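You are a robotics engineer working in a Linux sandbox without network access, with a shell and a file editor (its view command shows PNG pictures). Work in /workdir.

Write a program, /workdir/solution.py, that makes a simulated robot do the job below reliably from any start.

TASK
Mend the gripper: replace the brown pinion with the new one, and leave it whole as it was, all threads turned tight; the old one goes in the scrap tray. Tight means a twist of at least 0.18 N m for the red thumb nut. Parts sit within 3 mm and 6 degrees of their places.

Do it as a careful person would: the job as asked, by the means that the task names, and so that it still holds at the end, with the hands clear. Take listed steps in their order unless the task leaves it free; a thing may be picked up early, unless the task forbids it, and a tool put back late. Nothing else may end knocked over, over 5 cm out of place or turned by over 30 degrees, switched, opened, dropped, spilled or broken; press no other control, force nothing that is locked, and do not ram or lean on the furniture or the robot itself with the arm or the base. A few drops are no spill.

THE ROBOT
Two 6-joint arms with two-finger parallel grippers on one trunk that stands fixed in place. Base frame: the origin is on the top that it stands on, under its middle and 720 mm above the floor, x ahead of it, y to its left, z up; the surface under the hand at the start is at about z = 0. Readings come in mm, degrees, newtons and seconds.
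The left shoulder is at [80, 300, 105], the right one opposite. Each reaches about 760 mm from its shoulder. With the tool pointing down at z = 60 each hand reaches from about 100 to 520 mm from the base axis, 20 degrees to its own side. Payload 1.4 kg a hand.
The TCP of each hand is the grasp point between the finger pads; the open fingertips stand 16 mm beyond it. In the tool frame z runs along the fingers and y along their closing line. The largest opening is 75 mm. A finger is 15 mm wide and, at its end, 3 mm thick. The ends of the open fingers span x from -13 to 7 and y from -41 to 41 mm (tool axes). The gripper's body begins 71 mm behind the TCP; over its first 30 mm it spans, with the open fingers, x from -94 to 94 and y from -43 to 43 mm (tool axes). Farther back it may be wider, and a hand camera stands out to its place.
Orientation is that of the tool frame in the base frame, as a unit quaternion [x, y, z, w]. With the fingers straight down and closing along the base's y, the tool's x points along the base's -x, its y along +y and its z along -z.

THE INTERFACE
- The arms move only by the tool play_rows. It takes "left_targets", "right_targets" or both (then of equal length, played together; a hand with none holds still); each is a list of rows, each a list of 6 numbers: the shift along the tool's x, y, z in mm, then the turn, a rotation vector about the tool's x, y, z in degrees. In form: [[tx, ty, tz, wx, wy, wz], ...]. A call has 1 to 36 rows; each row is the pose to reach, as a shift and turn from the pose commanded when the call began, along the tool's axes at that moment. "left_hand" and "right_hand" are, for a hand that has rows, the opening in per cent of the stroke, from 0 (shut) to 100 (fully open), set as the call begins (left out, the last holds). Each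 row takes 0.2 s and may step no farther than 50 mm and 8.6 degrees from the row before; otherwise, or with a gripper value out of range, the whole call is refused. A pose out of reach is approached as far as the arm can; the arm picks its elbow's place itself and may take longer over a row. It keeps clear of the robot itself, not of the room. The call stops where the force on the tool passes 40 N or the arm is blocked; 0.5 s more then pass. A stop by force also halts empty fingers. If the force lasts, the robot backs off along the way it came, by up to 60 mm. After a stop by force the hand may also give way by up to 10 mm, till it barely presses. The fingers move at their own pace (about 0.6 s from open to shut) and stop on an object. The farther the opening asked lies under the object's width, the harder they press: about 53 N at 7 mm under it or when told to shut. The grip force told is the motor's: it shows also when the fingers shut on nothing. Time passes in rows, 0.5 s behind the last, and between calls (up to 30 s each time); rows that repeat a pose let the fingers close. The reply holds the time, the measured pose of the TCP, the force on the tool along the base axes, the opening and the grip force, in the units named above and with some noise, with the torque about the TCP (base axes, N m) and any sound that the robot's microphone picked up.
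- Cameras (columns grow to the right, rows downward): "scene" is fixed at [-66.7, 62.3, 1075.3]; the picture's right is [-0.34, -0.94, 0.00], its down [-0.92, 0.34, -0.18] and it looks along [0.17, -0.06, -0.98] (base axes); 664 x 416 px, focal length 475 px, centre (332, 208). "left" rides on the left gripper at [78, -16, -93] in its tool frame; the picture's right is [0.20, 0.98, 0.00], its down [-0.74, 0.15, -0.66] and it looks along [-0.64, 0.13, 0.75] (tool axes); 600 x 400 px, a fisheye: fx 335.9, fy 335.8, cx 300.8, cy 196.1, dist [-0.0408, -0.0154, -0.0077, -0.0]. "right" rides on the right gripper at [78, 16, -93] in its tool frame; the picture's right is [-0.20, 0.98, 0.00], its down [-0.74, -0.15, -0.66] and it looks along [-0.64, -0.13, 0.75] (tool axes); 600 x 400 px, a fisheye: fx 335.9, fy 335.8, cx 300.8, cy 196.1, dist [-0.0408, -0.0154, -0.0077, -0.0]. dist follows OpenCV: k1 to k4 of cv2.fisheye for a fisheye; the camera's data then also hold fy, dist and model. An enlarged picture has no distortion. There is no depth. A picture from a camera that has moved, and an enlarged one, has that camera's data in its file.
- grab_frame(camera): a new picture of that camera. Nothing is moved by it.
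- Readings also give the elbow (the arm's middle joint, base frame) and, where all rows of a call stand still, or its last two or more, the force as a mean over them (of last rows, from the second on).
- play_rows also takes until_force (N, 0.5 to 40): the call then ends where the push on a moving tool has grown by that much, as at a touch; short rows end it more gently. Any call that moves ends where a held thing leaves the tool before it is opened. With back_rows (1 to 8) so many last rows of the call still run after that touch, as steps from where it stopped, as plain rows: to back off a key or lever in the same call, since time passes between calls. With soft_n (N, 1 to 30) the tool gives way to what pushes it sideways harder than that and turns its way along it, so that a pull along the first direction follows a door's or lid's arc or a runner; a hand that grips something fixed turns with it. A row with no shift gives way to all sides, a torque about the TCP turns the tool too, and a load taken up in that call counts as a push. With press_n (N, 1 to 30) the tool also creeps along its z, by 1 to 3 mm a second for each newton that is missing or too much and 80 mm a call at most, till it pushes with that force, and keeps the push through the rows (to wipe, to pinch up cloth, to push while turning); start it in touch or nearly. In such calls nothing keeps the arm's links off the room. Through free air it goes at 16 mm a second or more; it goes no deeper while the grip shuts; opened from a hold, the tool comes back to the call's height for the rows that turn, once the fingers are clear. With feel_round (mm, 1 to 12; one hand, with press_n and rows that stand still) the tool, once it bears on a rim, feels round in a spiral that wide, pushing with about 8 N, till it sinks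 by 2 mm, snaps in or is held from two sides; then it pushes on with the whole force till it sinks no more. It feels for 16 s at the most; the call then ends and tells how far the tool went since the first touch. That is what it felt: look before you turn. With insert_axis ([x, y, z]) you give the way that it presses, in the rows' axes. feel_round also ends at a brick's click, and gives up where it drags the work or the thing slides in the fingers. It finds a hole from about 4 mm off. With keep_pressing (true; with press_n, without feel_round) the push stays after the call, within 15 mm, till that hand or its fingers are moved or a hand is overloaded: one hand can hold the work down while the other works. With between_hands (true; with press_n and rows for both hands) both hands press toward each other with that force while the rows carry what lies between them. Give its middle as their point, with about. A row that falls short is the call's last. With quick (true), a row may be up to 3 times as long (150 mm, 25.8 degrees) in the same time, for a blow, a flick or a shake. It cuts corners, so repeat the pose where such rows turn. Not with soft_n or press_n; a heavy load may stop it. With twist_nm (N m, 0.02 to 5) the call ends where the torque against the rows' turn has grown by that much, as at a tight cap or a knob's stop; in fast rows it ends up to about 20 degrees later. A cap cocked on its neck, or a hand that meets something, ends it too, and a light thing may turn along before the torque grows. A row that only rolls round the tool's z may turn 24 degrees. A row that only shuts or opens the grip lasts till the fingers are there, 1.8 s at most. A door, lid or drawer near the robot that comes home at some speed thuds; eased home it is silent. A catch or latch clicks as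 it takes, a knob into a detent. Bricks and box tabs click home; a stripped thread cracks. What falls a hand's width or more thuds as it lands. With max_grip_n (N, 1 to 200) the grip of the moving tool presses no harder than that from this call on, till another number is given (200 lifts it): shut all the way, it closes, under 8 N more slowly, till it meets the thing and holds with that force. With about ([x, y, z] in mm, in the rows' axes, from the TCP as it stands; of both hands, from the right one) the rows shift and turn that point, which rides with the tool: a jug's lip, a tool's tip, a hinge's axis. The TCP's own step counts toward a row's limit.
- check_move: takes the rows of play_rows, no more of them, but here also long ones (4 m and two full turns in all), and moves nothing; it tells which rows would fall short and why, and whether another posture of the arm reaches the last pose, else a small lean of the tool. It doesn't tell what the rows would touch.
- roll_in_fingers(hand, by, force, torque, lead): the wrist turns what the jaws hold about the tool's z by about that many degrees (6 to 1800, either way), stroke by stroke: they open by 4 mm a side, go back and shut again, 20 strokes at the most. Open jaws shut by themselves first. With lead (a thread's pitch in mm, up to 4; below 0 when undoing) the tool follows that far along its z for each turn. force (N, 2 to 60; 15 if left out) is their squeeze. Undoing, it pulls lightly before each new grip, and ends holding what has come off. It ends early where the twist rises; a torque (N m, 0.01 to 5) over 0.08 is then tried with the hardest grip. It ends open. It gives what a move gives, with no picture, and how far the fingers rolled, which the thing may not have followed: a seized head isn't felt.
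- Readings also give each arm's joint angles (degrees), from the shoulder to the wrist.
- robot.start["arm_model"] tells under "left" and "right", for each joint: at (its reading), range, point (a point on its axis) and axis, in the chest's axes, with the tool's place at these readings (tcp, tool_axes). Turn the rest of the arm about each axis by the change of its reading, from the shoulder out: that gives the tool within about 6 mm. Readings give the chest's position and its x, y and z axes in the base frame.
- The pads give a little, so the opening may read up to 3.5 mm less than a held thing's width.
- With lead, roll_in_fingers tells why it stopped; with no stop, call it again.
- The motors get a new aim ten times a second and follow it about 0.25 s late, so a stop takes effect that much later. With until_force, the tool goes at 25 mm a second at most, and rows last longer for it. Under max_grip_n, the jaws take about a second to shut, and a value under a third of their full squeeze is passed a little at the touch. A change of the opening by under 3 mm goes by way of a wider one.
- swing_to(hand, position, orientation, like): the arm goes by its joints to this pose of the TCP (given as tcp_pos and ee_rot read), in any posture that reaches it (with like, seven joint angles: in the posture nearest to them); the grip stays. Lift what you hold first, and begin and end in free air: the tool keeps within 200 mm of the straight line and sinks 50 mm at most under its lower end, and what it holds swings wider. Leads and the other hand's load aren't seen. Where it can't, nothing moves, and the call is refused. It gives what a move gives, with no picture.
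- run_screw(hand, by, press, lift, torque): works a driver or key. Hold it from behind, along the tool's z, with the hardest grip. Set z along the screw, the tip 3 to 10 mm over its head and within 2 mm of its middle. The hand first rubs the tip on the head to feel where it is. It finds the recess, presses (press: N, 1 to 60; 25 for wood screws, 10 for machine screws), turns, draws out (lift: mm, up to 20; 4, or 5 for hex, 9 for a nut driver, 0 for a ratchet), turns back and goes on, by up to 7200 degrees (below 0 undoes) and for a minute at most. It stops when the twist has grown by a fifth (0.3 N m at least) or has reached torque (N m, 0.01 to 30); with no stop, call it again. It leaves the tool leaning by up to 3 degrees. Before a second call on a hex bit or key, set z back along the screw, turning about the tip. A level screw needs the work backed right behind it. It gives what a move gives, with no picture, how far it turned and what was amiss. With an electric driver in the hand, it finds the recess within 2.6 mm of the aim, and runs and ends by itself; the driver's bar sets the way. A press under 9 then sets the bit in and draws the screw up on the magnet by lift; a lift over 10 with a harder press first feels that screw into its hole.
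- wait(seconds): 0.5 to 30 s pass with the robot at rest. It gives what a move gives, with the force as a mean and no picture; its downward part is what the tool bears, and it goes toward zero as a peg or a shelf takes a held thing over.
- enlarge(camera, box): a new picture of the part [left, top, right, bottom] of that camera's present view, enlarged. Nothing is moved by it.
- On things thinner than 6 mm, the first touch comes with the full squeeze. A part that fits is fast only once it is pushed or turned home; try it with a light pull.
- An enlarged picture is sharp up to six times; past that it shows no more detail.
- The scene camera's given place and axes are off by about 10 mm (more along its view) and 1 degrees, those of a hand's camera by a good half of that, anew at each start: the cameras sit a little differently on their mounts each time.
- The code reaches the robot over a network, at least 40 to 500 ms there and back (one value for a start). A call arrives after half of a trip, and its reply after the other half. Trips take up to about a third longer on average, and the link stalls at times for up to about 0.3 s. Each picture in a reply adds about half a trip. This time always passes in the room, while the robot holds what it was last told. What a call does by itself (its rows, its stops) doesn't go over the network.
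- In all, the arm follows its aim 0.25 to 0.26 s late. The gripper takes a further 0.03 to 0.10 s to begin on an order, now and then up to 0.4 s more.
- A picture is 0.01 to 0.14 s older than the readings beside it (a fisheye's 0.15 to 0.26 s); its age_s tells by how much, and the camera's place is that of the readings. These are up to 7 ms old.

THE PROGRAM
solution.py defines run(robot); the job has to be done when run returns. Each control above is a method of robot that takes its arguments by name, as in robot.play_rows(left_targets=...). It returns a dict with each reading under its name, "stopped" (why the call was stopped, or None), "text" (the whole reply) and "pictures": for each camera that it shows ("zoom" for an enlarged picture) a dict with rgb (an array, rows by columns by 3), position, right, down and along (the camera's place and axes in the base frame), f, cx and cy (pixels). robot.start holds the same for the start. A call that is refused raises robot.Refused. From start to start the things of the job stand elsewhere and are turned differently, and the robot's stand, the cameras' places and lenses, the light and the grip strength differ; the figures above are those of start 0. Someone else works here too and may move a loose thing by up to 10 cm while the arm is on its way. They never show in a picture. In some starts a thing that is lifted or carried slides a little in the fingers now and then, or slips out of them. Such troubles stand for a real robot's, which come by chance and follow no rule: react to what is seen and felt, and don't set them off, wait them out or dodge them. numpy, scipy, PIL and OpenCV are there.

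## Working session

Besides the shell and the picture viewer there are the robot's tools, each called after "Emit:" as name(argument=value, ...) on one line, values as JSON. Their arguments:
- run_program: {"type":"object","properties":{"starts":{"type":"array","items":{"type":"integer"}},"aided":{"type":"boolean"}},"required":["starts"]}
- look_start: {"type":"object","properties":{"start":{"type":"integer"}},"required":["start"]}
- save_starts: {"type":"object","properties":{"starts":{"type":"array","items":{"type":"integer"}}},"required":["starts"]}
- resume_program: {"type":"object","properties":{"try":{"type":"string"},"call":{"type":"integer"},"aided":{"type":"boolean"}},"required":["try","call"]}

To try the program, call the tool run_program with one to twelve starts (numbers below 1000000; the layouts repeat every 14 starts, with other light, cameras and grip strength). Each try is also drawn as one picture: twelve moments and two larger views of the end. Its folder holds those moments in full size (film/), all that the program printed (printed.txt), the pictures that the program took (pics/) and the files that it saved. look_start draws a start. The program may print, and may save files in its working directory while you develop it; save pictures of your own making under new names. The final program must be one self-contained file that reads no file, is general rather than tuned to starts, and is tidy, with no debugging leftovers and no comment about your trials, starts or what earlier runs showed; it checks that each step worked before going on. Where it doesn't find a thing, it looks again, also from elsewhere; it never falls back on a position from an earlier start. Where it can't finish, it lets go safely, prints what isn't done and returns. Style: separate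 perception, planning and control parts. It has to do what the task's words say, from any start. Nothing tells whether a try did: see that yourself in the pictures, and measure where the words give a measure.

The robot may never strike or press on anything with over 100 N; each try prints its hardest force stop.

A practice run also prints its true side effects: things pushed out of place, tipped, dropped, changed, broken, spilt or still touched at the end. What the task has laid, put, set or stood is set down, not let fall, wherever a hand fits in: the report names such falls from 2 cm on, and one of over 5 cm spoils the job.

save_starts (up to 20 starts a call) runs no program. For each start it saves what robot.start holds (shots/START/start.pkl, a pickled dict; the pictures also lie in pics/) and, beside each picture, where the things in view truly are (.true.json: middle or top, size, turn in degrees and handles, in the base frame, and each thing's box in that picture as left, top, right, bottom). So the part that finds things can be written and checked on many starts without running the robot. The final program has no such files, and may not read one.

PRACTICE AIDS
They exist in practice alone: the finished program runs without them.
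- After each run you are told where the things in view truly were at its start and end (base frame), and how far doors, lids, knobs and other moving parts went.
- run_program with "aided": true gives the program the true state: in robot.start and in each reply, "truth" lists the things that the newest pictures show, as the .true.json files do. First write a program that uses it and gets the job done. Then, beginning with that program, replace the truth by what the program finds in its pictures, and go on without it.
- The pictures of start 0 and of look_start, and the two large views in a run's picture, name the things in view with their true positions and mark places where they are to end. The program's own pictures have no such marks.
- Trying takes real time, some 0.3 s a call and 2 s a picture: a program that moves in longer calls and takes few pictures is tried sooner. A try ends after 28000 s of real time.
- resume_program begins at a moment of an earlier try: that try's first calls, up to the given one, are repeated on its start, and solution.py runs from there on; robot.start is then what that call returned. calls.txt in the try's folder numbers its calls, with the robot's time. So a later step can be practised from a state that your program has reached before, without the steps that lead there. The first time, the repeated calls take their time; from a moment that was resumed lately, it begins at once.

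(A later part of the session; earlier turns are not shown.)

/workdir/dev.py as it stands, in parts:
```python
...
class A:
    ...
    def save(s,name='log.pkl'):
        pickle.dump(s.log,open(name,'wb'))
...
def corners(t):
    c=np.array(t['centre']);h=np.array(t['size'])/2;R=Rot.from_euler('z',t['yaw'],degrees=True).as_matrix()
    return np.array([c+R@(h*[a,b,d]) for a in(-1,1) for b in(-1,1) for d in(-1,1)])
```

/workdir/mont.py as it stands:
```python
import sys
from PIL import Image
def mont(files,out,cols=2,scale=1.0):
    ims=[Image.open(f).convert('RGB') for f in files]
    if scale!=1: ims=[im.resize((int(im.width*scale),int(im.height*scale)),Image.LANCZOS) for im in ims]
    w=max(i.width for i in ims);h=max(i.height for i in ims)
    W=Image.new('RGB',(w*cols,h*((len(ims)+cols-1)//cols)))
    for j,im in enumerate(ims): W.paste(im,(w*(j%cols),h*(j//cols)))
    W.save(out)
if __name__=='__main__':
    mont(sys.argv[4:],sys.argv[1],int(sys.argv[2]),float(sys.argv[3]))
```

Emit:
run_program(starts=[4], aided=true)

```text
start 4: the program ran to its end; ended at 60 s after 45 calls; force stops 0; side effects: none; picture: runs/004_start4/film.png
truly, at the start (base frame, mm): gripper body middle [217.0, -350.0, 31.0], turned -118.0 degrees; new pinion middle [235.0, -560.0, 5.0], turned -5.0 degrees; yellow jaw middle [233.0, -345.0, 52.0], turned -118.0 degrees; yellow jaw middle [202.0, -356.0, 52.0], turned 62.0 degrees; slotted cover middle [217.0, -350.0, 53.0], turned -118.0 degrees; red thumb nut middle [245.0, -299.0, 69.0], turned -118.0 degrees; red thumb nut middle [190.0, -401.0, 69.0], turned -118.0 degrees; brown pinion middle [217.0, -350.0, 33.0], turned -118.0 degrees; leaflet middle [451.0, -411.0, 133.0], turned -80.0 degrees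; scrap tray middle [115.0, 76.0, 14.0], turned -83.0 degrees
truly, at the end (base frame, mm): gripper body middle [205.0, -369.0, 31.0], turned -94.0 degrees; new pinion middle [235.0, -560.0, 5.0], turned -5.0 degrees; yellow jaw middle [217.0, -357.0, 52.0], turned -94.0 degrees; yellow jaw middle [193.0, -380.0, 52.0], turned 86.0 degrees; slotted cover middle [205.0, -369.0, 53.0], turned -94.0 degrees; red thumb nut middle [209.0, -311.0, 69.0], turned -94.0 degrees; red thumb nut middle [201.0, -426.0, 69.0], turned -94.0 degrees; brown pinion middle [205.0, -368.0, 33.0], turned -94.0 degrees; leaflet middle [451.0, -411.0, 133.0], turned -80.0 degrees; scrap tray middle [115.0, 76.0, 14.0], turned -83.0 degrees
 41.6]
cmd [ 217. -350.  125.] err [ 3.2 -1.8  1.2] [-0.2 -0.3  0.8] F [2.0, 0.1, 1.9] w 75.1 stop None J [-33.0, -23.6, 0.0, 123.0, 80.3, 90.0, 84.1]
cmd [ 217. -350.  125.] err [-2.7  1.2 -0.6] [ 0.3  0.6 -0.6] F [-2.4, 0.1, -2.0] w 75.1 stop None J [-28.1, -17.1, 0.0, 119.3, 78.5, 90.0, 42.5]
cmd [ 217. -350.  125.] err [-3.2  1.2 -0.7] [ 0.2  0.8 -0.4] F [-2.3, -0.1, -2.0] w 75.1 stop None J [-19.8, -14.1, 0.0, 117.2, 77.6, 90.1, 8.5]
cmd [ 217. -350.  125.] err [ 1.8 -0.7  0.7] [ 0.   0.  -0.4] F [2.8, -1.4, 2.0] w 75.1 stop None J [-10.2, -15.1, 0.0, 117.5, 77.6, 90.0, -29.8]
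cmd [ 217. -350.  125.] err [ 2.6 -0.1  0.9] [ 0.  -0.7 -0.2] F [1.8, -1.0, 0.8] w 75.1 stop None J [-3.6, -20.8, 0.0, 121.2, 78.9, 90.0, -65.4]
cmd [ 217. -350.  125.] err [-3.5  0.9 -0.7] [0.2 0.7 0.6] F [-1.6, 1.2, -1.0] w 75.1 stop None J [-9.9, -15.8, 0.0, 118.4, 78.1, 89.9, -30.5]
cmd [ 252.3 -368.8  130. ] err [-7.3  3.3 -3.8] [-0.6 -4.2  9.8] F [-3.2, 2.6, -3.0] w 75.1 stop None J [-19.6, 7.2, 0.0, 101.5, 87.2, 89.4, -1.8]
cmd [ 164.  -321.8  110. ] err [ 13.6 -20.4  -0.3] [3.7 6.5 8.9] F [2.5, 2.3, 1.6] w 75.1 stop None J [-20.9, -35.6, 0.0, 131.6, 71.6, 88.8, -1.5]
cmd [ 199.3 -340.6  130. ] err [ 17.2 -14.2  -8.5] [4.6 5.5 9.3] F [-3.3, -1.3, -2.6] w 75.1 stop None J [-6.5, -5.3, 0.0, 114.0, 81.8, 106.1, 12.5]
cmd [ 199.3 -340.6  130. ] err [ 17.2 -14.5  -8. ] [3.4 6.1 9.3] F [-1.9, 2.4, -1.9] w 75.1 stop None J [-33.7, -4.0, 0.0, 113.5, 82.8, 71.8, -15.6]
cmd [ 164.  -321.8   90. ] err [ 29.7 -24.4  15.7] [17.8 16.  11.3] F [0.1, -2.0, 1.9] w 75.1 stop None J [-30.7, -31.1, 0.0, 131.2, 68.8, 77.6, -9.8]
cmd [ 200. -450.  150.] err [ 54.8  -5.  -43.4] [14.4 10.5 17. ] F [-2.2, 2.8, -2.5] w 75.1 stop None J [-41.4, 20.4, 0.0, 90.2, 87.1, 88.8, 11.4]
cmd [ 200. -450.  150.] err [ 54.8  -5.2 -43.4] [14.4 10.5 17. ] F [-3.2, 4.2, -1.9] w 75.1 stop None J [-41.4, 20.5, 0.0, 90.2, 87.1, 88.8, 11.4]
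cmd [ 200. -450.  150.] err [ 54.5  -5.2 -43.5] [14.7 10.7 16.8] F [-3.4, 3.8, -0.7] w 45.1 stop None J [-41.4, 20.8, 0.0, 89.9, 87.4, 88.8, 11.4]
cmd [ 200. -450.  150.] err [ 55.   -5.5 -43.5] [14.7 10.9 16.7] F [-2.8, 3.2, -1.7] w 22.9 stop None J [-41.4, 20.9, 0.0, 89.8, 87.4, 88.8, 11.6]
cmd [ 200. -450.  150.] err [ 54.8  -5.5 -43.4] [14.5 10.9 16.7] F [-2.3, 2.2, 0.2] w 0.0 stop None J [-41.4, 20.9, 0.0, 89.8, 87.4, 88.9, 11.6]
cmd [ 200. -450.  150.] err [ 54.9  -5.6 -43.4] [14.6 10.9 16.7] F [-2.4, 2.3, -0.8] w 75.1 stop None J [-41.4, 20.9, 0.0, 89.7, 87.4, 89.0, 11.7]
```

```bash
cd /workdir; d=$(ls -d runs/* | tail -1); ls $d/pics/*png | wc -l; python3 mont.py /tmp/m.png 5 0.6 $(ls $d/pics/*png | tail -n +4)
```

```text
28
```

View /tmp/m.png

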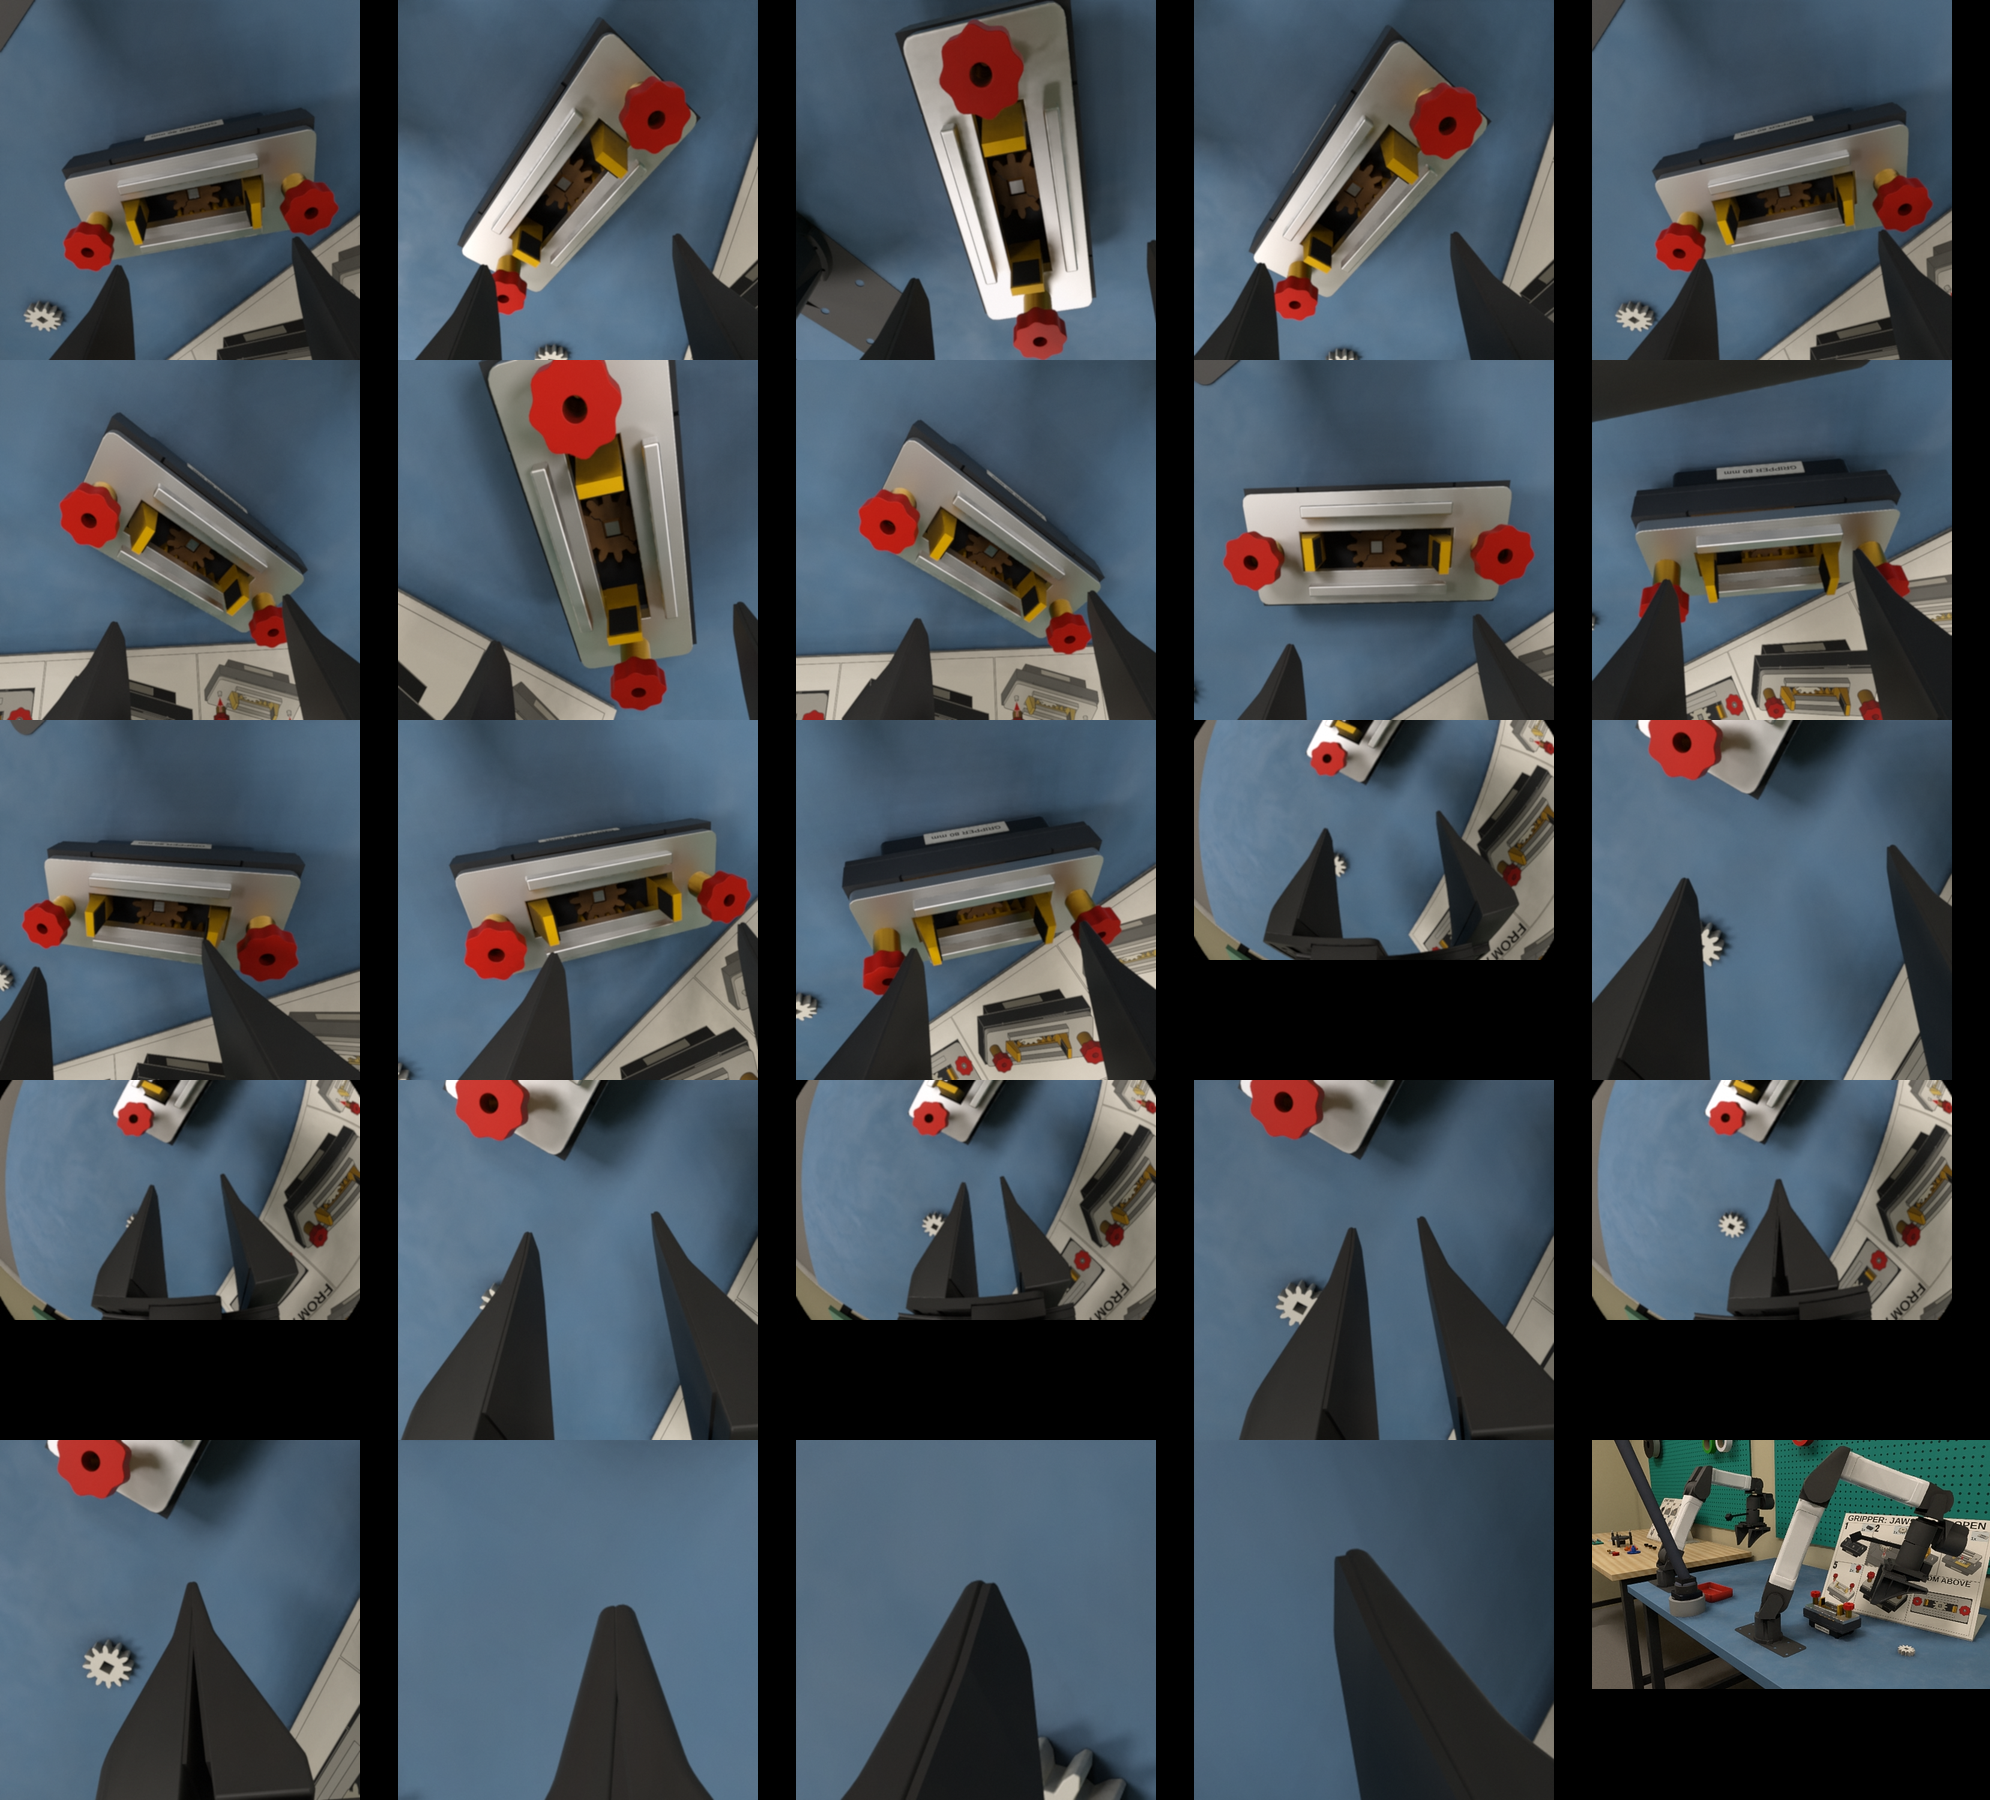

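```bash
mkdir -p /workdir/src; cd /workdir
cat > src/a_geometry.py <<'EOF'
"""Mend the rack-and-pinion gripper: swap its brown pinion for the new one.

Lengths are in mm and angles in degrees; poses are 4x4 matrices.
"""
import cv2
import numpy as np
from scipy.optimize import least_squares
from scipy.spatial import ConvexHull
from scipy.spatial.transform import Rotation


# =============================================================================
# Geometry
# =============================================================================

def pose(position=(0, 0, 0), turn=(0, 0, 0)):
    """Pose from a position and a rotation vector."""
    matrix = np.eye(4)
    matrix[:3, :3] = Rotation.from_rotvec(np.array(turn, float), degrees=True).as_matrix()
    matrix[:3, 3] = position
    return matrix


def flat(x=0.0, y=0.0, z=0.0, yaw=0.0):
    """Level pose."""
    return pose((x, y, z), (0, 0, yaw))


def inverse(matrix):
    result = np.eye(4)
    result[:3, :3] = matrix[:3, :3].T
    result[:3, 3] = -matrix[:3, :3].T @ matrix[:3, 3]
    return result


def apply(matrix, points):
    return np.asarray(points, float) @ matrix[:3, :3].T + matrix[:3, 3]


def six(matrix):
    """Position and rotation vector of a pose, as six numbers."""
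    return np.r_[matrix[:3, 3], Rotation.from_matrix(matrix[:3, :3]).as_rotvec(degrees=True)]


def unsix(numbers):
    return pose(numbers[:3], numbers[3:])


def yaw_of(matrix):
    return float(np.degrees(np.arctan2(matrix[1, 0], matrix[0, 0])))


def tilt_of(matrix):
    return float(np.degrees(np.arccos(np.clip(matrix[2, 2], -1, 1))))


def wrap(angle, period=360.0):
    return (angle + period / 2) % period - period / 2


def unit(vectors):
    return vectors / np.maximum(np.linalg.norm(vectors, axis=-1, keepdims=True), 1e-9)


def rectangle(x0, x1, y0, y1):
    return np.array([[x0, y0], [x1, y0], [x1, y1], [x0, y1]], float)


def circle(radius, x=0.0, y=0.0, count=24):
    angles = np.arange(count) * 2 * np.pi / count
    return np.c_[x + radius * np.cos(angles), y + radius * np.sin(angles)]


def rounded(half_x, half_y, radius):
    points = []
    for quarter, (sx, sy) in enumerate(((1, 1), (-1, 1), (-1, -1), (1, -1))):
        angles = np.radians(quarter * 90 + np.linspace(0, 90, 6))
        points.append(np.c_[sx * (half_x - radius) + radius * np.cos(angles),
                            sy * (half_y - radius) + radius * np.sin(angles)])
    return np.vstack(points)


def at_height(outline, z):
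    return np.c_[outline, np.full(len(outline), float(z))]


class Shape:
    """The edges of a part, to be found in pictures, and convex solids that hide what is behind."""

    def __init__(self):
        self.edges = np.zeros((0, 4, 3))    # both ends, then the normals of the two faces
        self.sharp = np.zeros(0, bool)      # an edge that isn't sharp shows only as a silhouette
        self.solids = []
        self.corners = np.zeros((0, 3))

    def add_edges(self, start, end, first, second, sharp=True):
        edges = np.stack(np.broadcast_arrays(start, end, first, second), axis=1)
        self.edges = np.concatenate([self.edges, edges])
        self.sharp = np.r_[self.sharp, np.broadcast_to(sharp, len(edges))]

    def add_solid(self, points):
        self.solids.append(np.unique(ConvexHull(points).equations.round(6), axis=0))
        self.corners = np.vstack([self.corners, points])

    def add_loft(self, lower, upper, rims="lu", sides=True, solid=True):
        """The body between two rings, which run anticlockwise as seen from beyond the upper one."""
        lower, upper = np.asarray(lower, float), np.asarray(upper, float)
        next_lower, next_upper = np.roll(lower, -1, 0), np.roll(upper, -1, 0)
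        walls = unit(np.cross(next_upper - lower, upper - next_lower))
        axis = unit(np.cross(upper - upper.mean(0), next_upper - upper.mean(0)).sum(0))
        axis = axis * np.sign(axis @ (upper.mean(0) - lower.mean(0)))
        if "l" in rims:
            self.add_edges(lower, next_lower, walls, -axis)
        if "u" in rims:
            self.add_edges(upper, next_upper, walls, axis)
        if sides:
            before = np.roll(walls, 1, 0)
            self.add_edges(lower, upper, walls, before, (walls * before).sum(1) < 0.6)
        if solid:
            self.add_solid(np.vstack([lower, upper]))

    def add_prism(self, outline, z0, z1, **options):
        self.add_loft(at_height(outline, z0), at_height(outline, z1), **options)

    def add_box(self, x0, x1, y0, y1, z0, z1, **options):
        self.add_prism(rectangle(min(x0, x1), max(x0, x1), min(y0, y1), max(y0, y1)), z0, z1, **options)

    def add_block(self, x0, x1, y0, y1, z0, z1):
        """A box that hides things and has no edges of its own."""
        self.add_box(x0, x1, y0, y1, z0, z1, rims="", sides=False)

    def add_rim(self, outline, z):
        """The rim of a hole in a face that looks up."""
        ring = at_height(outline, z)
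        up = np.array([0.0, 0.0, 1.0])
        self.add_edges(ring, np.roll(ring, -1, 0), up, up)

    def placed(self, matrix):
        turn = matrix[:3, :3]
        result = Shape()
        result.edges = self.edges @ turn.T
        result.edges[:, :2] += matrix[:3, 3]
        result.sharp = self.sharp
        back = inverse(matrix)
        result.solids = [planes @ back for planes in self.solids]
        result.corners = apply(matrix, self.corners)
        return result

    def __add__(self, other):
        result = Shape()
        result.edges = np.concatenate([self.edges, other.edges])
        result.sharp = np.r_[self.sharp, other.sharp]
        result.solids = self.solids + other.solids
        result.corners = np.vstack([self.corners, other.corners])
        return result

    def samples(self, eye, spacing):
        """Edge numbers and places along them, for the edges that may show from the eye."""
        start, end, first, second = self.edges.transpose(1, 0, 2)
        sight = unit(eye - (start + end) / 2)
        facing_a, facing_b = (first * sight).sum(1) > 0, (second * sight).sum(1) > 0
        shown = np.flatnonzero(np.where(self.sharp, facing_a | facing_b, facing_a != facing_b))
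        lengths = np.linalg.norm(np.cross(end - start, sight), axis=1)[shown] / spacing
        marks = np.r_[0, np.cumsum(lengths)]
        spots = np.arange(0.5, marks[-1])
        index = np.searchsorted(marks, spots) - 1
        return shown[index], (spots - marks[index]) / lengths[index]

    def points(self, index, share):
        start, end = self.edges[index, 0], self.edges[index, 1]
        return start + (end - start) * share[:, None], unit(end - start)

    def hides(self, eye, points, grow=-0.15):
        """Which points lie behind or inside the solids, as seen from the eye."""
        if not self.solids or not len(points):
            return np.zeros(len(points), bool)
        planes = np.vstack(self.solids)
        first = np.cumsum([0] + [len(solid) for solid in self.solids[:-1]])
        slope = (points - eye) @ planes[:, :3].T
        slope[np.abs(slope) < 1e-9] = 1e-9
        crossing = (grow - planes[:, :3] @ eye - planes[:, 3]) / slope
        enter = np.maximum.reduceat(np.where(slope < 0, crossing, 0.0), first, axis=1)
        leave = np.minimum.reduceat(np.where(slope > 0, crossing, 1.0), first, axis=1)
        return (enter < leave).any(1)
EOF
cat > src/c_view.py <<'EOF'
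from a_geometry import *  # DEV


# =============================================================================
# Perception: pictures and the fitting of shapes to them
# =============================================================================

class View:
    """One picture with its lens. Points are in the camera's own frame."""

    def __init__(self, picture):
        self.rgb = np.ascontiguousarray(picture["rgb"], np.uint8)
        self.size = np.array(self.rgb.shape[1::-1])
        self.focal = np.array([picture["f"], picture.get("fy", picture["f"])], float)
        self.centre = np.array([picture["cx"], picture["cy"]], float) - 0.5
        self.dist = np.array(picture["dist"], float) if picture.get("model") == "fisheye" else None
        self.given = np.eye(4)
        axes = np.array([picture["right"], picture["down"], picture["along"]], float).T
        self.given[:3, :3] = Rotation.from_matrix(axes).as_matrix()
        self.given[:3, 3] = picture["position"]
        self._slopes = {}

    def _bend(self, angle):
        return angle * (1 + sum(k * angle ** (2 * i + 2) for i, k in enumerate(self.dist)))

    def project(self, points):
        points = np.asarray(points, float)
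        if self.dist is None:
            plane = points[..., :2] / np.maximum(points[..., 2:], 1e-3)
        else:
            radius = np.maximum(np.linalg.norm(points[..., :2], axis=-1, keepdims=True), 1e-9)
            plane = points[..., :2] / radius * self._bend(np.minimum(np.arctan2(radius, points[..., 2:]), 1.3))
        return plane * self.focal + self.centre

    def rays(self, pixels):
        plane = (np.asarray(pixels, float) - self.centre) / self.focal
        if self.dist is None:
            return unit(np.concatenate([plane, np.ones_like(plane[..., :1])], -1))
        radius = np.maximum(np.linalg.norm(plane, axis=-1, keepdims=True), 1e-9)
        table = np.linspace(0, 1.3, 400)
        angle = np.interp(radius, self._bend(table), table)
        return np.concatenate([plane / radius * np.sin(angle), np.cos(angle)], -1)

    def contains(self, pixels, margin=0):
        return ((pixels >= margin) & (pixels <= self.size - 1 - margin)).all(-1)

    def slopes(self, blur):
        """Colour gradients, with the shadows lifted: rows x columns x (3 along x, 3 along y)."""
        if blur not in self._slopes:
            image = cv2.GaussianBlur(self.rgb.astype(np.float32), (0, 0), blur)
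            image = np.sqrt(image + 8) * 16
            self._slopes[blur] = [cv2.Sobel(image, cv2.CV_32F, 1 - i, i, scale=blur / 8) for i in (0, 1)]
        return self._slopes[blur]

    def edge_strength(self, pixels, normals, blur):
        """Contrast across the normals, averaged over a short stretch of edge; pixels is N x M x 2."""
        along = normals[:, None, ::-1] * (1, -1)
        total = 0
        for shift in (-2.0, 0.0, 2.0):
            spots = (pixels + along * shift).astype(np.float32)
            for slope, part in zip(self.slopes(blur), normals.T):
                total = total + cv2.remap(slope, spots, None, cv2.INTER_LINEAR) * part[:, None, None]
        return np.linalg.norm(total, axis=2) / 3


def visible_edges(view, shape, placed, screen=None, spacing=7.0):
    """Samples of the edges that the view shows of a shape; screen is what stands before it."""
    eye = inverse(placed)[:3, 3]
    scale = view.focal[0] / np.linalg.norm(shape.corners.mean(0) - eye)
    index, share = shape.samples(eye, spacing / scale)
    points, tangents = shape.points(index, share)
    seen = apply(placed, points)
    keep = view.contains(view.project(seen), 3) & (seen[:, 2] > 5) & ~shape.hides(eye, points)
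    if screen is not None:
        keep &= ~screen.hides(np.zeros(3), seen, grow=0.6)
    return index[keep], share[keep], points[keep], tangents[keep]


def edge_normals(view, placed, points, tangents):
    pixels = view.project(apply(placed, points))
    along = unit(view.project(apply(placed, points + 0.1 * tangents)) - pixels)
    return pixels, along[:, ::-1] * (1, -1)


def edge_candidates(view, pixels, normals, reach, blur):
    """Offsets and strengths of the best three picture edges along each normal."""
    steps = np.arange(-np.ceil(reach) - 1, np.ceil(reach) + 2)
    strength = view.edge_strength(pixels[:, None] + normals[:, None] * steps[:, None], normals, blur)
    left, middle, right = strength[:, :-2], strength[:, 1:-1], strength[:, 2:]
    peak = np.where((middle >= left) & (middle > right), middle, 0.0)
    offset = steps[1:-1] + 0.5 * (left - right) / np.minimum(left - 2 * middle + right, -1e-6) * (peak > 0)
    best = np.argsort(-peak, axis=1)[:, :3]
    return np.take_along_axis(offset, best, 1), np.take_along_axis(peak, best, 1)


def edge_pull(view, pixels, normals, reach, blur):
    """How far along its normal each sample's edge lies, and how much that counts."""
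    offset, strength = edge_candidates(view, pixels, normals, reach, blur)
    trust = strength ** 2 / (strength ** 2 + 2.5 ** 2) * np.sqrt(strength / (strength[:, :1] + 1e-6))
    trust = trust * np.clip(1 - (offset / (reach + 0.5)) ** 2, 0, 1) ** 2
    best = np.argmax(trust, axis=1)[:, None]
    return np.take_along_axis(offset, best, 1)[:, 0], np.take_along_axis(trust, best, 1)[:, 0]


class Fit:
    """A shape's pose in the camera's frame, how well its edges were met and how sure the pose is."""

    def __init__(self, placed, score, count, information):
        self.placed, self.score, self.count, self.information = placed, score, count, information


def fit_shape(view, shape, placed, screen=None, spread=(20, 20, 20, 20, 20, 20), prior=None,
              reaches=(10, 7, 5, 3.5, 2.5, 2, 2)):
    """Pull a shape onto the picture's edges. It may stray by about spread (own axes) from prior."""
    prior = placed if prior is None else prior
    stiffness = np.diag(1 / np.asarray(spread, float) ** 2)
    nudges = [unsix(row * 0.01) for row in np.eye(6)]
    score, count, information = 0.0, 0, np.zeros((6, 6))
    for reach in reaches:
        _, _, points, tangents = visible_edges(view, shape, placed, screen)
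        count = len(points)
        if count < 8:
            return Fit(placed, 0.0, count, np.zeros((6, 6)))
        for _ in range(2):
            pixels, normals = edge_normals(view, placed, points, tangents)
            offset, trust = edge_pull(view, pixels, normals, reach, 2.0 if reach > 6 else 1.2)
            jacobian = np.stack([((view.project(apply(placed @ nudge, points)) - pixels) * normals).sum(1)
                                 for nudge in nudges], axis=1) / 0.01
            stray, step = six(inverse(prior) @ placed), np.zeros(6)
            for _ in range(4):
                weight = trust / (1 + ((offset - jacobian @ step) / (0.3 * reach)) ** 2) / (0.75 * reach) ** 2
                information = jacobian.T @ (jacobian * weight[:, None])
                step = np.linalg.solve(information + stiffness, jacobian.T @ (weight * offset) - stiffness @ stray)
            placed = placed @ unsix(step)
        score = float(trust.mean())
    return Fit(placed, score, count, information)
EOF
cat > tools.py <<'EOF'
import sys; sys.path.insert(0,'/workdir/src')
import pickle, cv2, numpy as np
from a_geometry import *
from c_view import *
from PIL import Image
np.set_printoptions(precision=2,suppress=True,linewidth=160)
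def overlay(view,items,screen=None,scale=1,spacing=4.0,gain=1.0):
    im=np.clip(255*(view.rgb/255.)**(1/gain),0,255).astype(np.uint8)
    im=cv2.resize(im,None,fx=scale,fy=scale,interpolation=cv2.INTER_CUBIC)
    cols=[(0,255,0),(255,0,255),(0,255,255),(255,255,0),(255,128,0)]
    for k,(shape,T) in enumerate(items):
        _,_,p,t=visible_edges(view,shape,T,screen,spacing)
        for u in (view.project(apply(T,p))+.5)*scale-.5:
            im[int(round(u[1])),int(round(u[0]))]=cols[k%5]
            if scale>1: cv2.circle(im,(int(round(u[0])),int(round(u[1]))),1,cols[k%5],-1)
    return im
def sheet(ims,out='/tmp/m.png',cols=3):
    w=max(i.shape[1] for i in ims);h=max(i.shape[0] for i in ims)
    W=np.zeros((h*((len(ims)+cols-1)//cols),w*min(cols,len(ims)),3),np.uint8)
    for j,im in enumerate(ims): W[h*(j//cols):h*(j//cols)+im.shape[0],w*(j%cols):w*(j%cols)+im.shape[1]]=im
    Image.fromarray(W).save(out)
def rectify(view,T,z,xr,yr,s=6,grid=5,gain=1.0,plane='xy'):
    xs=np.arange(xr[0],xr[1],1/s);ys=np.arange(yr[1],yr[0],-1/s)
    X,Y=np.meshgrid(xs,ys);Z=np.full_like(X,z)
    P={'xy':np.stack([X,Y,Z],-1),'xz':np.stack([X,Z,Y],-1),'yz':np.stack([Z,X,Y],-1)}[plane]
    uv=view.project(apply(T,P)).astype(np.float32)
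    im=cv2.remap(view.rgb,uv,None,cv2.INTER_CUBIC)
    im=np.clip(255*(im/255.)**(1/gain),0,255).astype(np.uint8)
    if grid:
        for x in np.arange(np.ceil(xr[0]/grid)*grid,xr[1],grid):
            for y in np.arange(np.ceil(yr[0]/grid)*grid,yr[1],grid):
                u=(int(round((x-xr[0])*s)),int(round((yr[1]-y)*s)));cv2.circle(im,u,1 if (x%(2*grid) or y%(2*grid)) else 2,(0,255,0),-1)
            if x%(2*grid)==0: cv2.putText(im,f'{x:.0f}',(int((x-xr[0])*s)-8,12),0,.4,(255,255,0),1)
        for y in np.arange(np.ceil(yr[0]/grid)*grid,yr[1],grid):
            if y%(2*grid)==0: cv2.putText(im,f'{y:.0f}',(0,int((yr[1]-y)*s)+4),0,.4,(255,255,0),1)
    return im
def load(run):
    L=pickle.load(open(f'/workdir/runs/{run}/log.pkl','rb'));out=[];last=None
    for l in L:
        if l['kind']=='move': last=l['r']
        else:
            v=View(list(l['r']['pictures'].values())[0]);v.reading=last;v.truth=l['r'].get('truth');out.append(v)
    return out
def tpose(truth,name,k=0):
    t=[t for t in truth if t['name']==name][k];return flat(t['centre'][0],t['centre'][1],0,t['yaw'])
EOF
cat > t1.py <<'EOF'
from tools import *
V=load('004_start4')
def star(r0,r1,n=8):
    a=np.arange(n*6)*2*np.pi/(n*6);r=r0+(r1-r0)*(1+np.cos(n*a))/2
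    return np.c_[r*np.cos(a),r*np.sin(a)]
def model():
    s=Shape()
    s.add_prism(rounded(68,29,6),48,53,rims='u')
    s.add_rim(rectangle(-38,38,-10,10),53)
    for sy in(-1,1): s.add_box(-35,35,sy*16,sy*21,53,61,rims='u')
    for sx in(-1,1):
        s.add_prism(circle(12,58*sx,0),75,85,rims='u',sides=False); s.add_rim(circle(3.5,58*sx),85)
    return s
s=model();ims=[]
for i in (0,2,8):
    v=V[i];T=inverse(v.given)@tpose(v.truth,'gripper body')
    # nut blobs
    r=v.rgb.astype(int);m=((r[...,0]>2.5*r[...,1])&(r[...,0]>80)).astype(np.uint8)
    n,lab,st,cen=cv2.connectedComponentsWithStats(m);k=np.argsort(-st[1:,4])[:2]+1
    best=None
    for o in (k,k[::-1]):
        f=lambda x:np.r_[(v.project(apply(T@unsix(x),[[58,0,82],[-58,0,82]]))-cen[o]).ravel(),x*[.1,.1,.1,1,1,.3]]
        rr=least_squares(f,np.zeros(6))
        if best is None or rr.cost<best.cost:best=rr
    T2=T@unsix(best.x);F=fit_shape(v,s,T2,reaches=(20,14,10,7,5,3.5,2.5,2))
    print(best.x,six(inverse(T)@F.placed),F.score)
    ims.append(overlay(v,[(s,F.placed)]))
    if i==8: R=rectify(v,F.placed,53,(-75,75),(-40,40),s=12)
sheet(ims);sheet([R],'/tmp/r.png')
EOF
python3 t1.py
```

```text
[-0.1   4.3  -0.54 -0.06 -0.02  0.62] [-0.03  5.31  0.53  0.07 -0.46  0.21] 0.5688122590731113
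[ 7.58  2.    0.37 -0.03  0.13 -0.73] [ 9.72  1.89 -0.31 -0.55 -1.48 -0.17] 0.4646355300926933
[-0.72  2.36 -1.12 -0.03 -0.01  0.26] [-0.38  1.19  0.62 -1.24 -0.49  0.16] 0.5373137259384921
```

View /tmp/m.png

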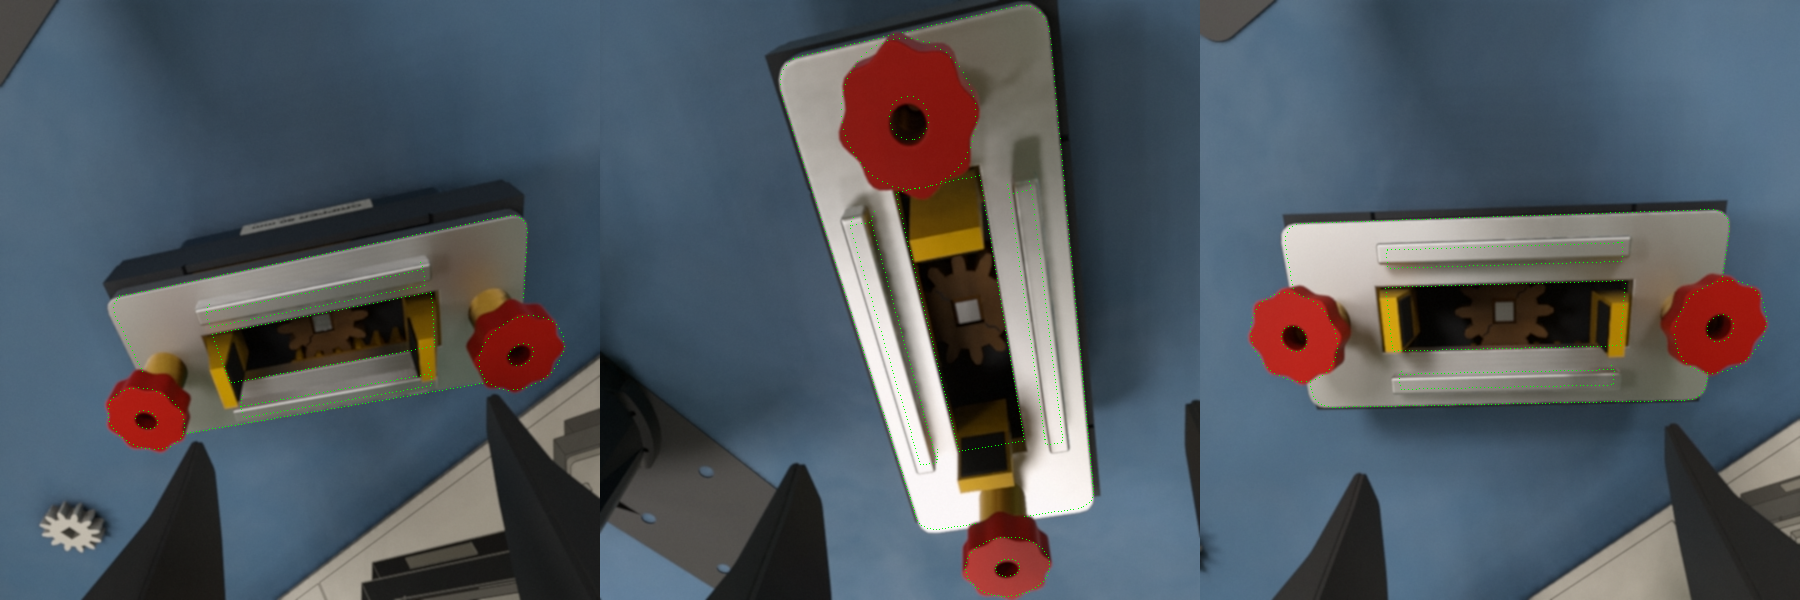

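```bash
cd /workdir; cat >> tools.py <<'EOF'
def fit_dims(build,P,free,obs,reaches=(8,6,4,3,2,2),fixed_pose=(),verbose=True,prior=3.0):
    """build(P)->dict name->Shape ; obs: list of [view,name,T,screen]; refines P[free] and every T"""
    P=dict(P);P0=dict(P)
    nud=[unsix(r*0.01) for r in np.eye(6)]
    for reach in reaches:
        S=build(P);Sd=[build({**P,k:P[k]+0.01}) for k in free]
        n=len(free)+6*len(obs);rows=[];offs=[];tr=[]
        for j,(v,name,T,scr) in enumerate(obs):
            idx,sh,p,t=visible_edges(v,S[name],T,scr,4.0)
            px,nm=edge_normals(v,T,p,t);o,w=edge_pull(v,px,nm,reach,1.2)
            J=np.zeros((len(p),n))
            for a,s in enumerate(Sd): J[:,a]=((v.project(apply(T,s[name].points(idx,sh)[0]))-px)*nm).sum(1)/.01
            if j not in fixed_pose:
                for a in range(6): J[:,len(free)+6*j+a]=((v.project(apply(T@nud[a],p))-px)*nm).sum(1)/.01
            rows.append(J);offs.append(o);tr.append(w)
        J=np.vstack(rows);o=np.concatenate(offs);w0=np.concatenate(tr);x=np.zeros(n)
        K=np.diag([1/prior**2]*len(free)+[1/10**2]*6*len(obs));st=np.r_[[P[k]-P0[k] for k in free],np.zeros(6*len(obs))]
        for _ in range(5):
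            w=w0/(1+((o-J@x)/(.3*reach))**2)/4;H=J.T@(J*w[:,None])+K;x=np.linalg.solve(H,J.T@(w*o)-K@st)
        for a,k in enumerate(free):P[k]+=x[a]
        for j in range(len(obs)):obs[j][2]=obs[j][2]@unsix(x[len(free)+6*j:][:6])
    sd=np.sqrt(np.diag(np.linalg.inv(H)))
    if verbose: print(' '.join(f'{k}={P[k]:.2f}±{sd[a]:.2f}' for a,k in enumerate(free)),'| score %.2f rms %.2f'%(w0.mean(),np.sqrt((w*(o-J@x)**2).sum()/w.sum())))
    return P
def nutinit(v,T):
    r=v.rgb.astype(int);m=((r[...,0]>2.0*r[...,1])&(r[...,0]>70)).astype(np.uint8)
    n,lab,st,cen=cv2.connectedComponentsWithStats(m);k=np.argsort(-st[1:,4])[:2]+1
    best=None
    for o in (k,k[::-1]):
        f=lambda x:np.r_[(v.project(apply(T@unsix(x),[[58,0,82],[-58,0,82]]))-cen[o]).ravel(),x*[.1,.1,.1,1,1,.3]]
        rr=least_squares(f,np.zeros(6))
        if best is None or rr.cost<best.cost:best=rr
    return T@unsix(best.x)
EOF
cat > t1.py <<'EOF'
from tools import *
V=load('004_start4')
def star(r0,r1,ph,x,n=8):
    a=np.arange(n*6)*2*np.pi/(n*6);r=r0+(r1-r0)*(1+np.cos(n*a))/2
    return np.c_[x+r*np.cos(a+np.radians(ph)),r*np.sin(a+np.radians(ph))]
def build(P):
    s=Shape()
    s.add_prism(rounded(P['cx'],P['cy'],P['cr']),P['cz0'],53,rims='lu')
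    s.add_rim(rectangle(-P['sx'],P['sx'],-P['sy'],P['sy']),53)
    for sy in(-1,1): s.add_box(-P['rx'],P['rx'],sy*P['ry0'],sy*P['ry1'],53,P['rz'],rims='u')
    for sx in(-1,1):
        s.add_prism(star(P['n0'],P['n1'],P['ph'],P['nx']*sx),P['nz0'],P['nz'],rims='lu'); s.add_rim(circle(P['nh'],P['nx']*sx),P['nz'])
        s.add_prism(circle(P['ns'],P['nx']*sx),53,P['nz0'],rims='l')
        s.add_block(sx*31,sx*38,-9,9,45,76)
    s.add_box(-P['bx'],P['bx'],-P['by'],P['by'],P['bz0'],P['bz1'])
    return {'a':s}
P=dict(cx=68,cy=29,cr=6,cz0=48,sx=40,sy=10,rx=37,ry0=18,ry1=22,rz=61,n0=11.2,n1=13,ph=0,nx=58,nz0=75,nz=85,nh=3.3,ns=7,bx=70,by=32,bz0=24,bz1=48)
obs=[]
for i in range(12):
    if i==9: continue
    v=V[i];T=nutinit(v,inverse(v.given)@tpose(v.truth,'gripper body'))
    F=fit_shape(v,build(P)['a'],T,reaches=(20,14,10,7,5,3.5,2.5,2));obs.append([v,'a',F.placed,None])
free=[k for k in P if k not in('cx',)]
P=fit_dims(build,P,free,obs);P=fit_dims(build,P,free,obs)
for o in obs: print(six(inverse(tpose(o[0].truth,'gripper body'))@o[0].given@o[2]))
sheet([overlay(obs[i][0],[(build(P)['a'],obs[i][2])],scale=1.5,gain=1.5) for i in(0,2,8,10)],cols=2)
pickle.dump([o[2] for o in obs],open('/tmp/obs4.pkl','wb'))
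EOF
time python3 t1.py
```

```text
cy=28.69±0.02 cr=5.36±0.14 cz0=46.33±0.13 sx=40.44±0.06 sy=9.98±0.02 rx=37.09±0.08 ry0=17.74±0.03 ry1=21.60±0.03 rz=61.58±0.07 n0=11.17±0.04 n1=12.61±0.03 ph=0.11±0.26 nx=57.12±0.04 nz0=74.36±0.14 nz=84.27±0.09 nh=3.13±0.04 ns=7.09±0.05 bx=68.91±0.05 by=31.30±0.03 bz0=23.70±0.22 bz1=44.76±0.11 | score 0.80 rms 0.28
cy=28.69±0.02 cr=5.37±0.14 cz0=46.31±0.13 sx=40.44±0.06 sy=9.97±0.02 rx=37.12±0.08 ry0=17.71±0.03 ry1=21.59±0.03 rz=61.58±0.07 n0=11.18±0.04 n1=12.59±0.03 ph=0.04±0.27 nx=57.10±0.04 nz0=74.34±0.13 nz=84.27±0.09 nh=3.14±0.04 ns=7.09±0.05 bx=68.92±0.05 by=31.22±0.03 bz0=23.30±0.23 bz1=44.30±0.10 | score 0.81 rms 0.29
[ 1.06  3.92  2.69 -0.3  -1.17 -0.08]
[ 4.28  3.94  2.43 -0.47 -1.1  -0.1 ]
[ 9.42  2.91  1.97  0.28 -1.44 -0.16]
[ 3.83  4.19  2.29 -0.38 -1.12  0.3 ]
[ 0.19  3.32  2.39 -0.37 -1.15  0.33]
[-1.13 -0.34  3.21 -0.54 -1.45  0.29]
[ 0.98 -4.19  3.84 -0.97 -1.96  0.2 ]
[-0.55  0.07  3.21 -0.45 -1.44 -0.09]
[ 0.43  1.01  2.55 -1.18 -1.13  0.1 ]
[ 0.11  2.57  2.51 -0.41 -1.43  0.41]
[ 0.31 -0.59  3.   -1.21 -0.96  0.19]
real	0m5.447s
user	0m7.871s
sys	0m0.299s
```

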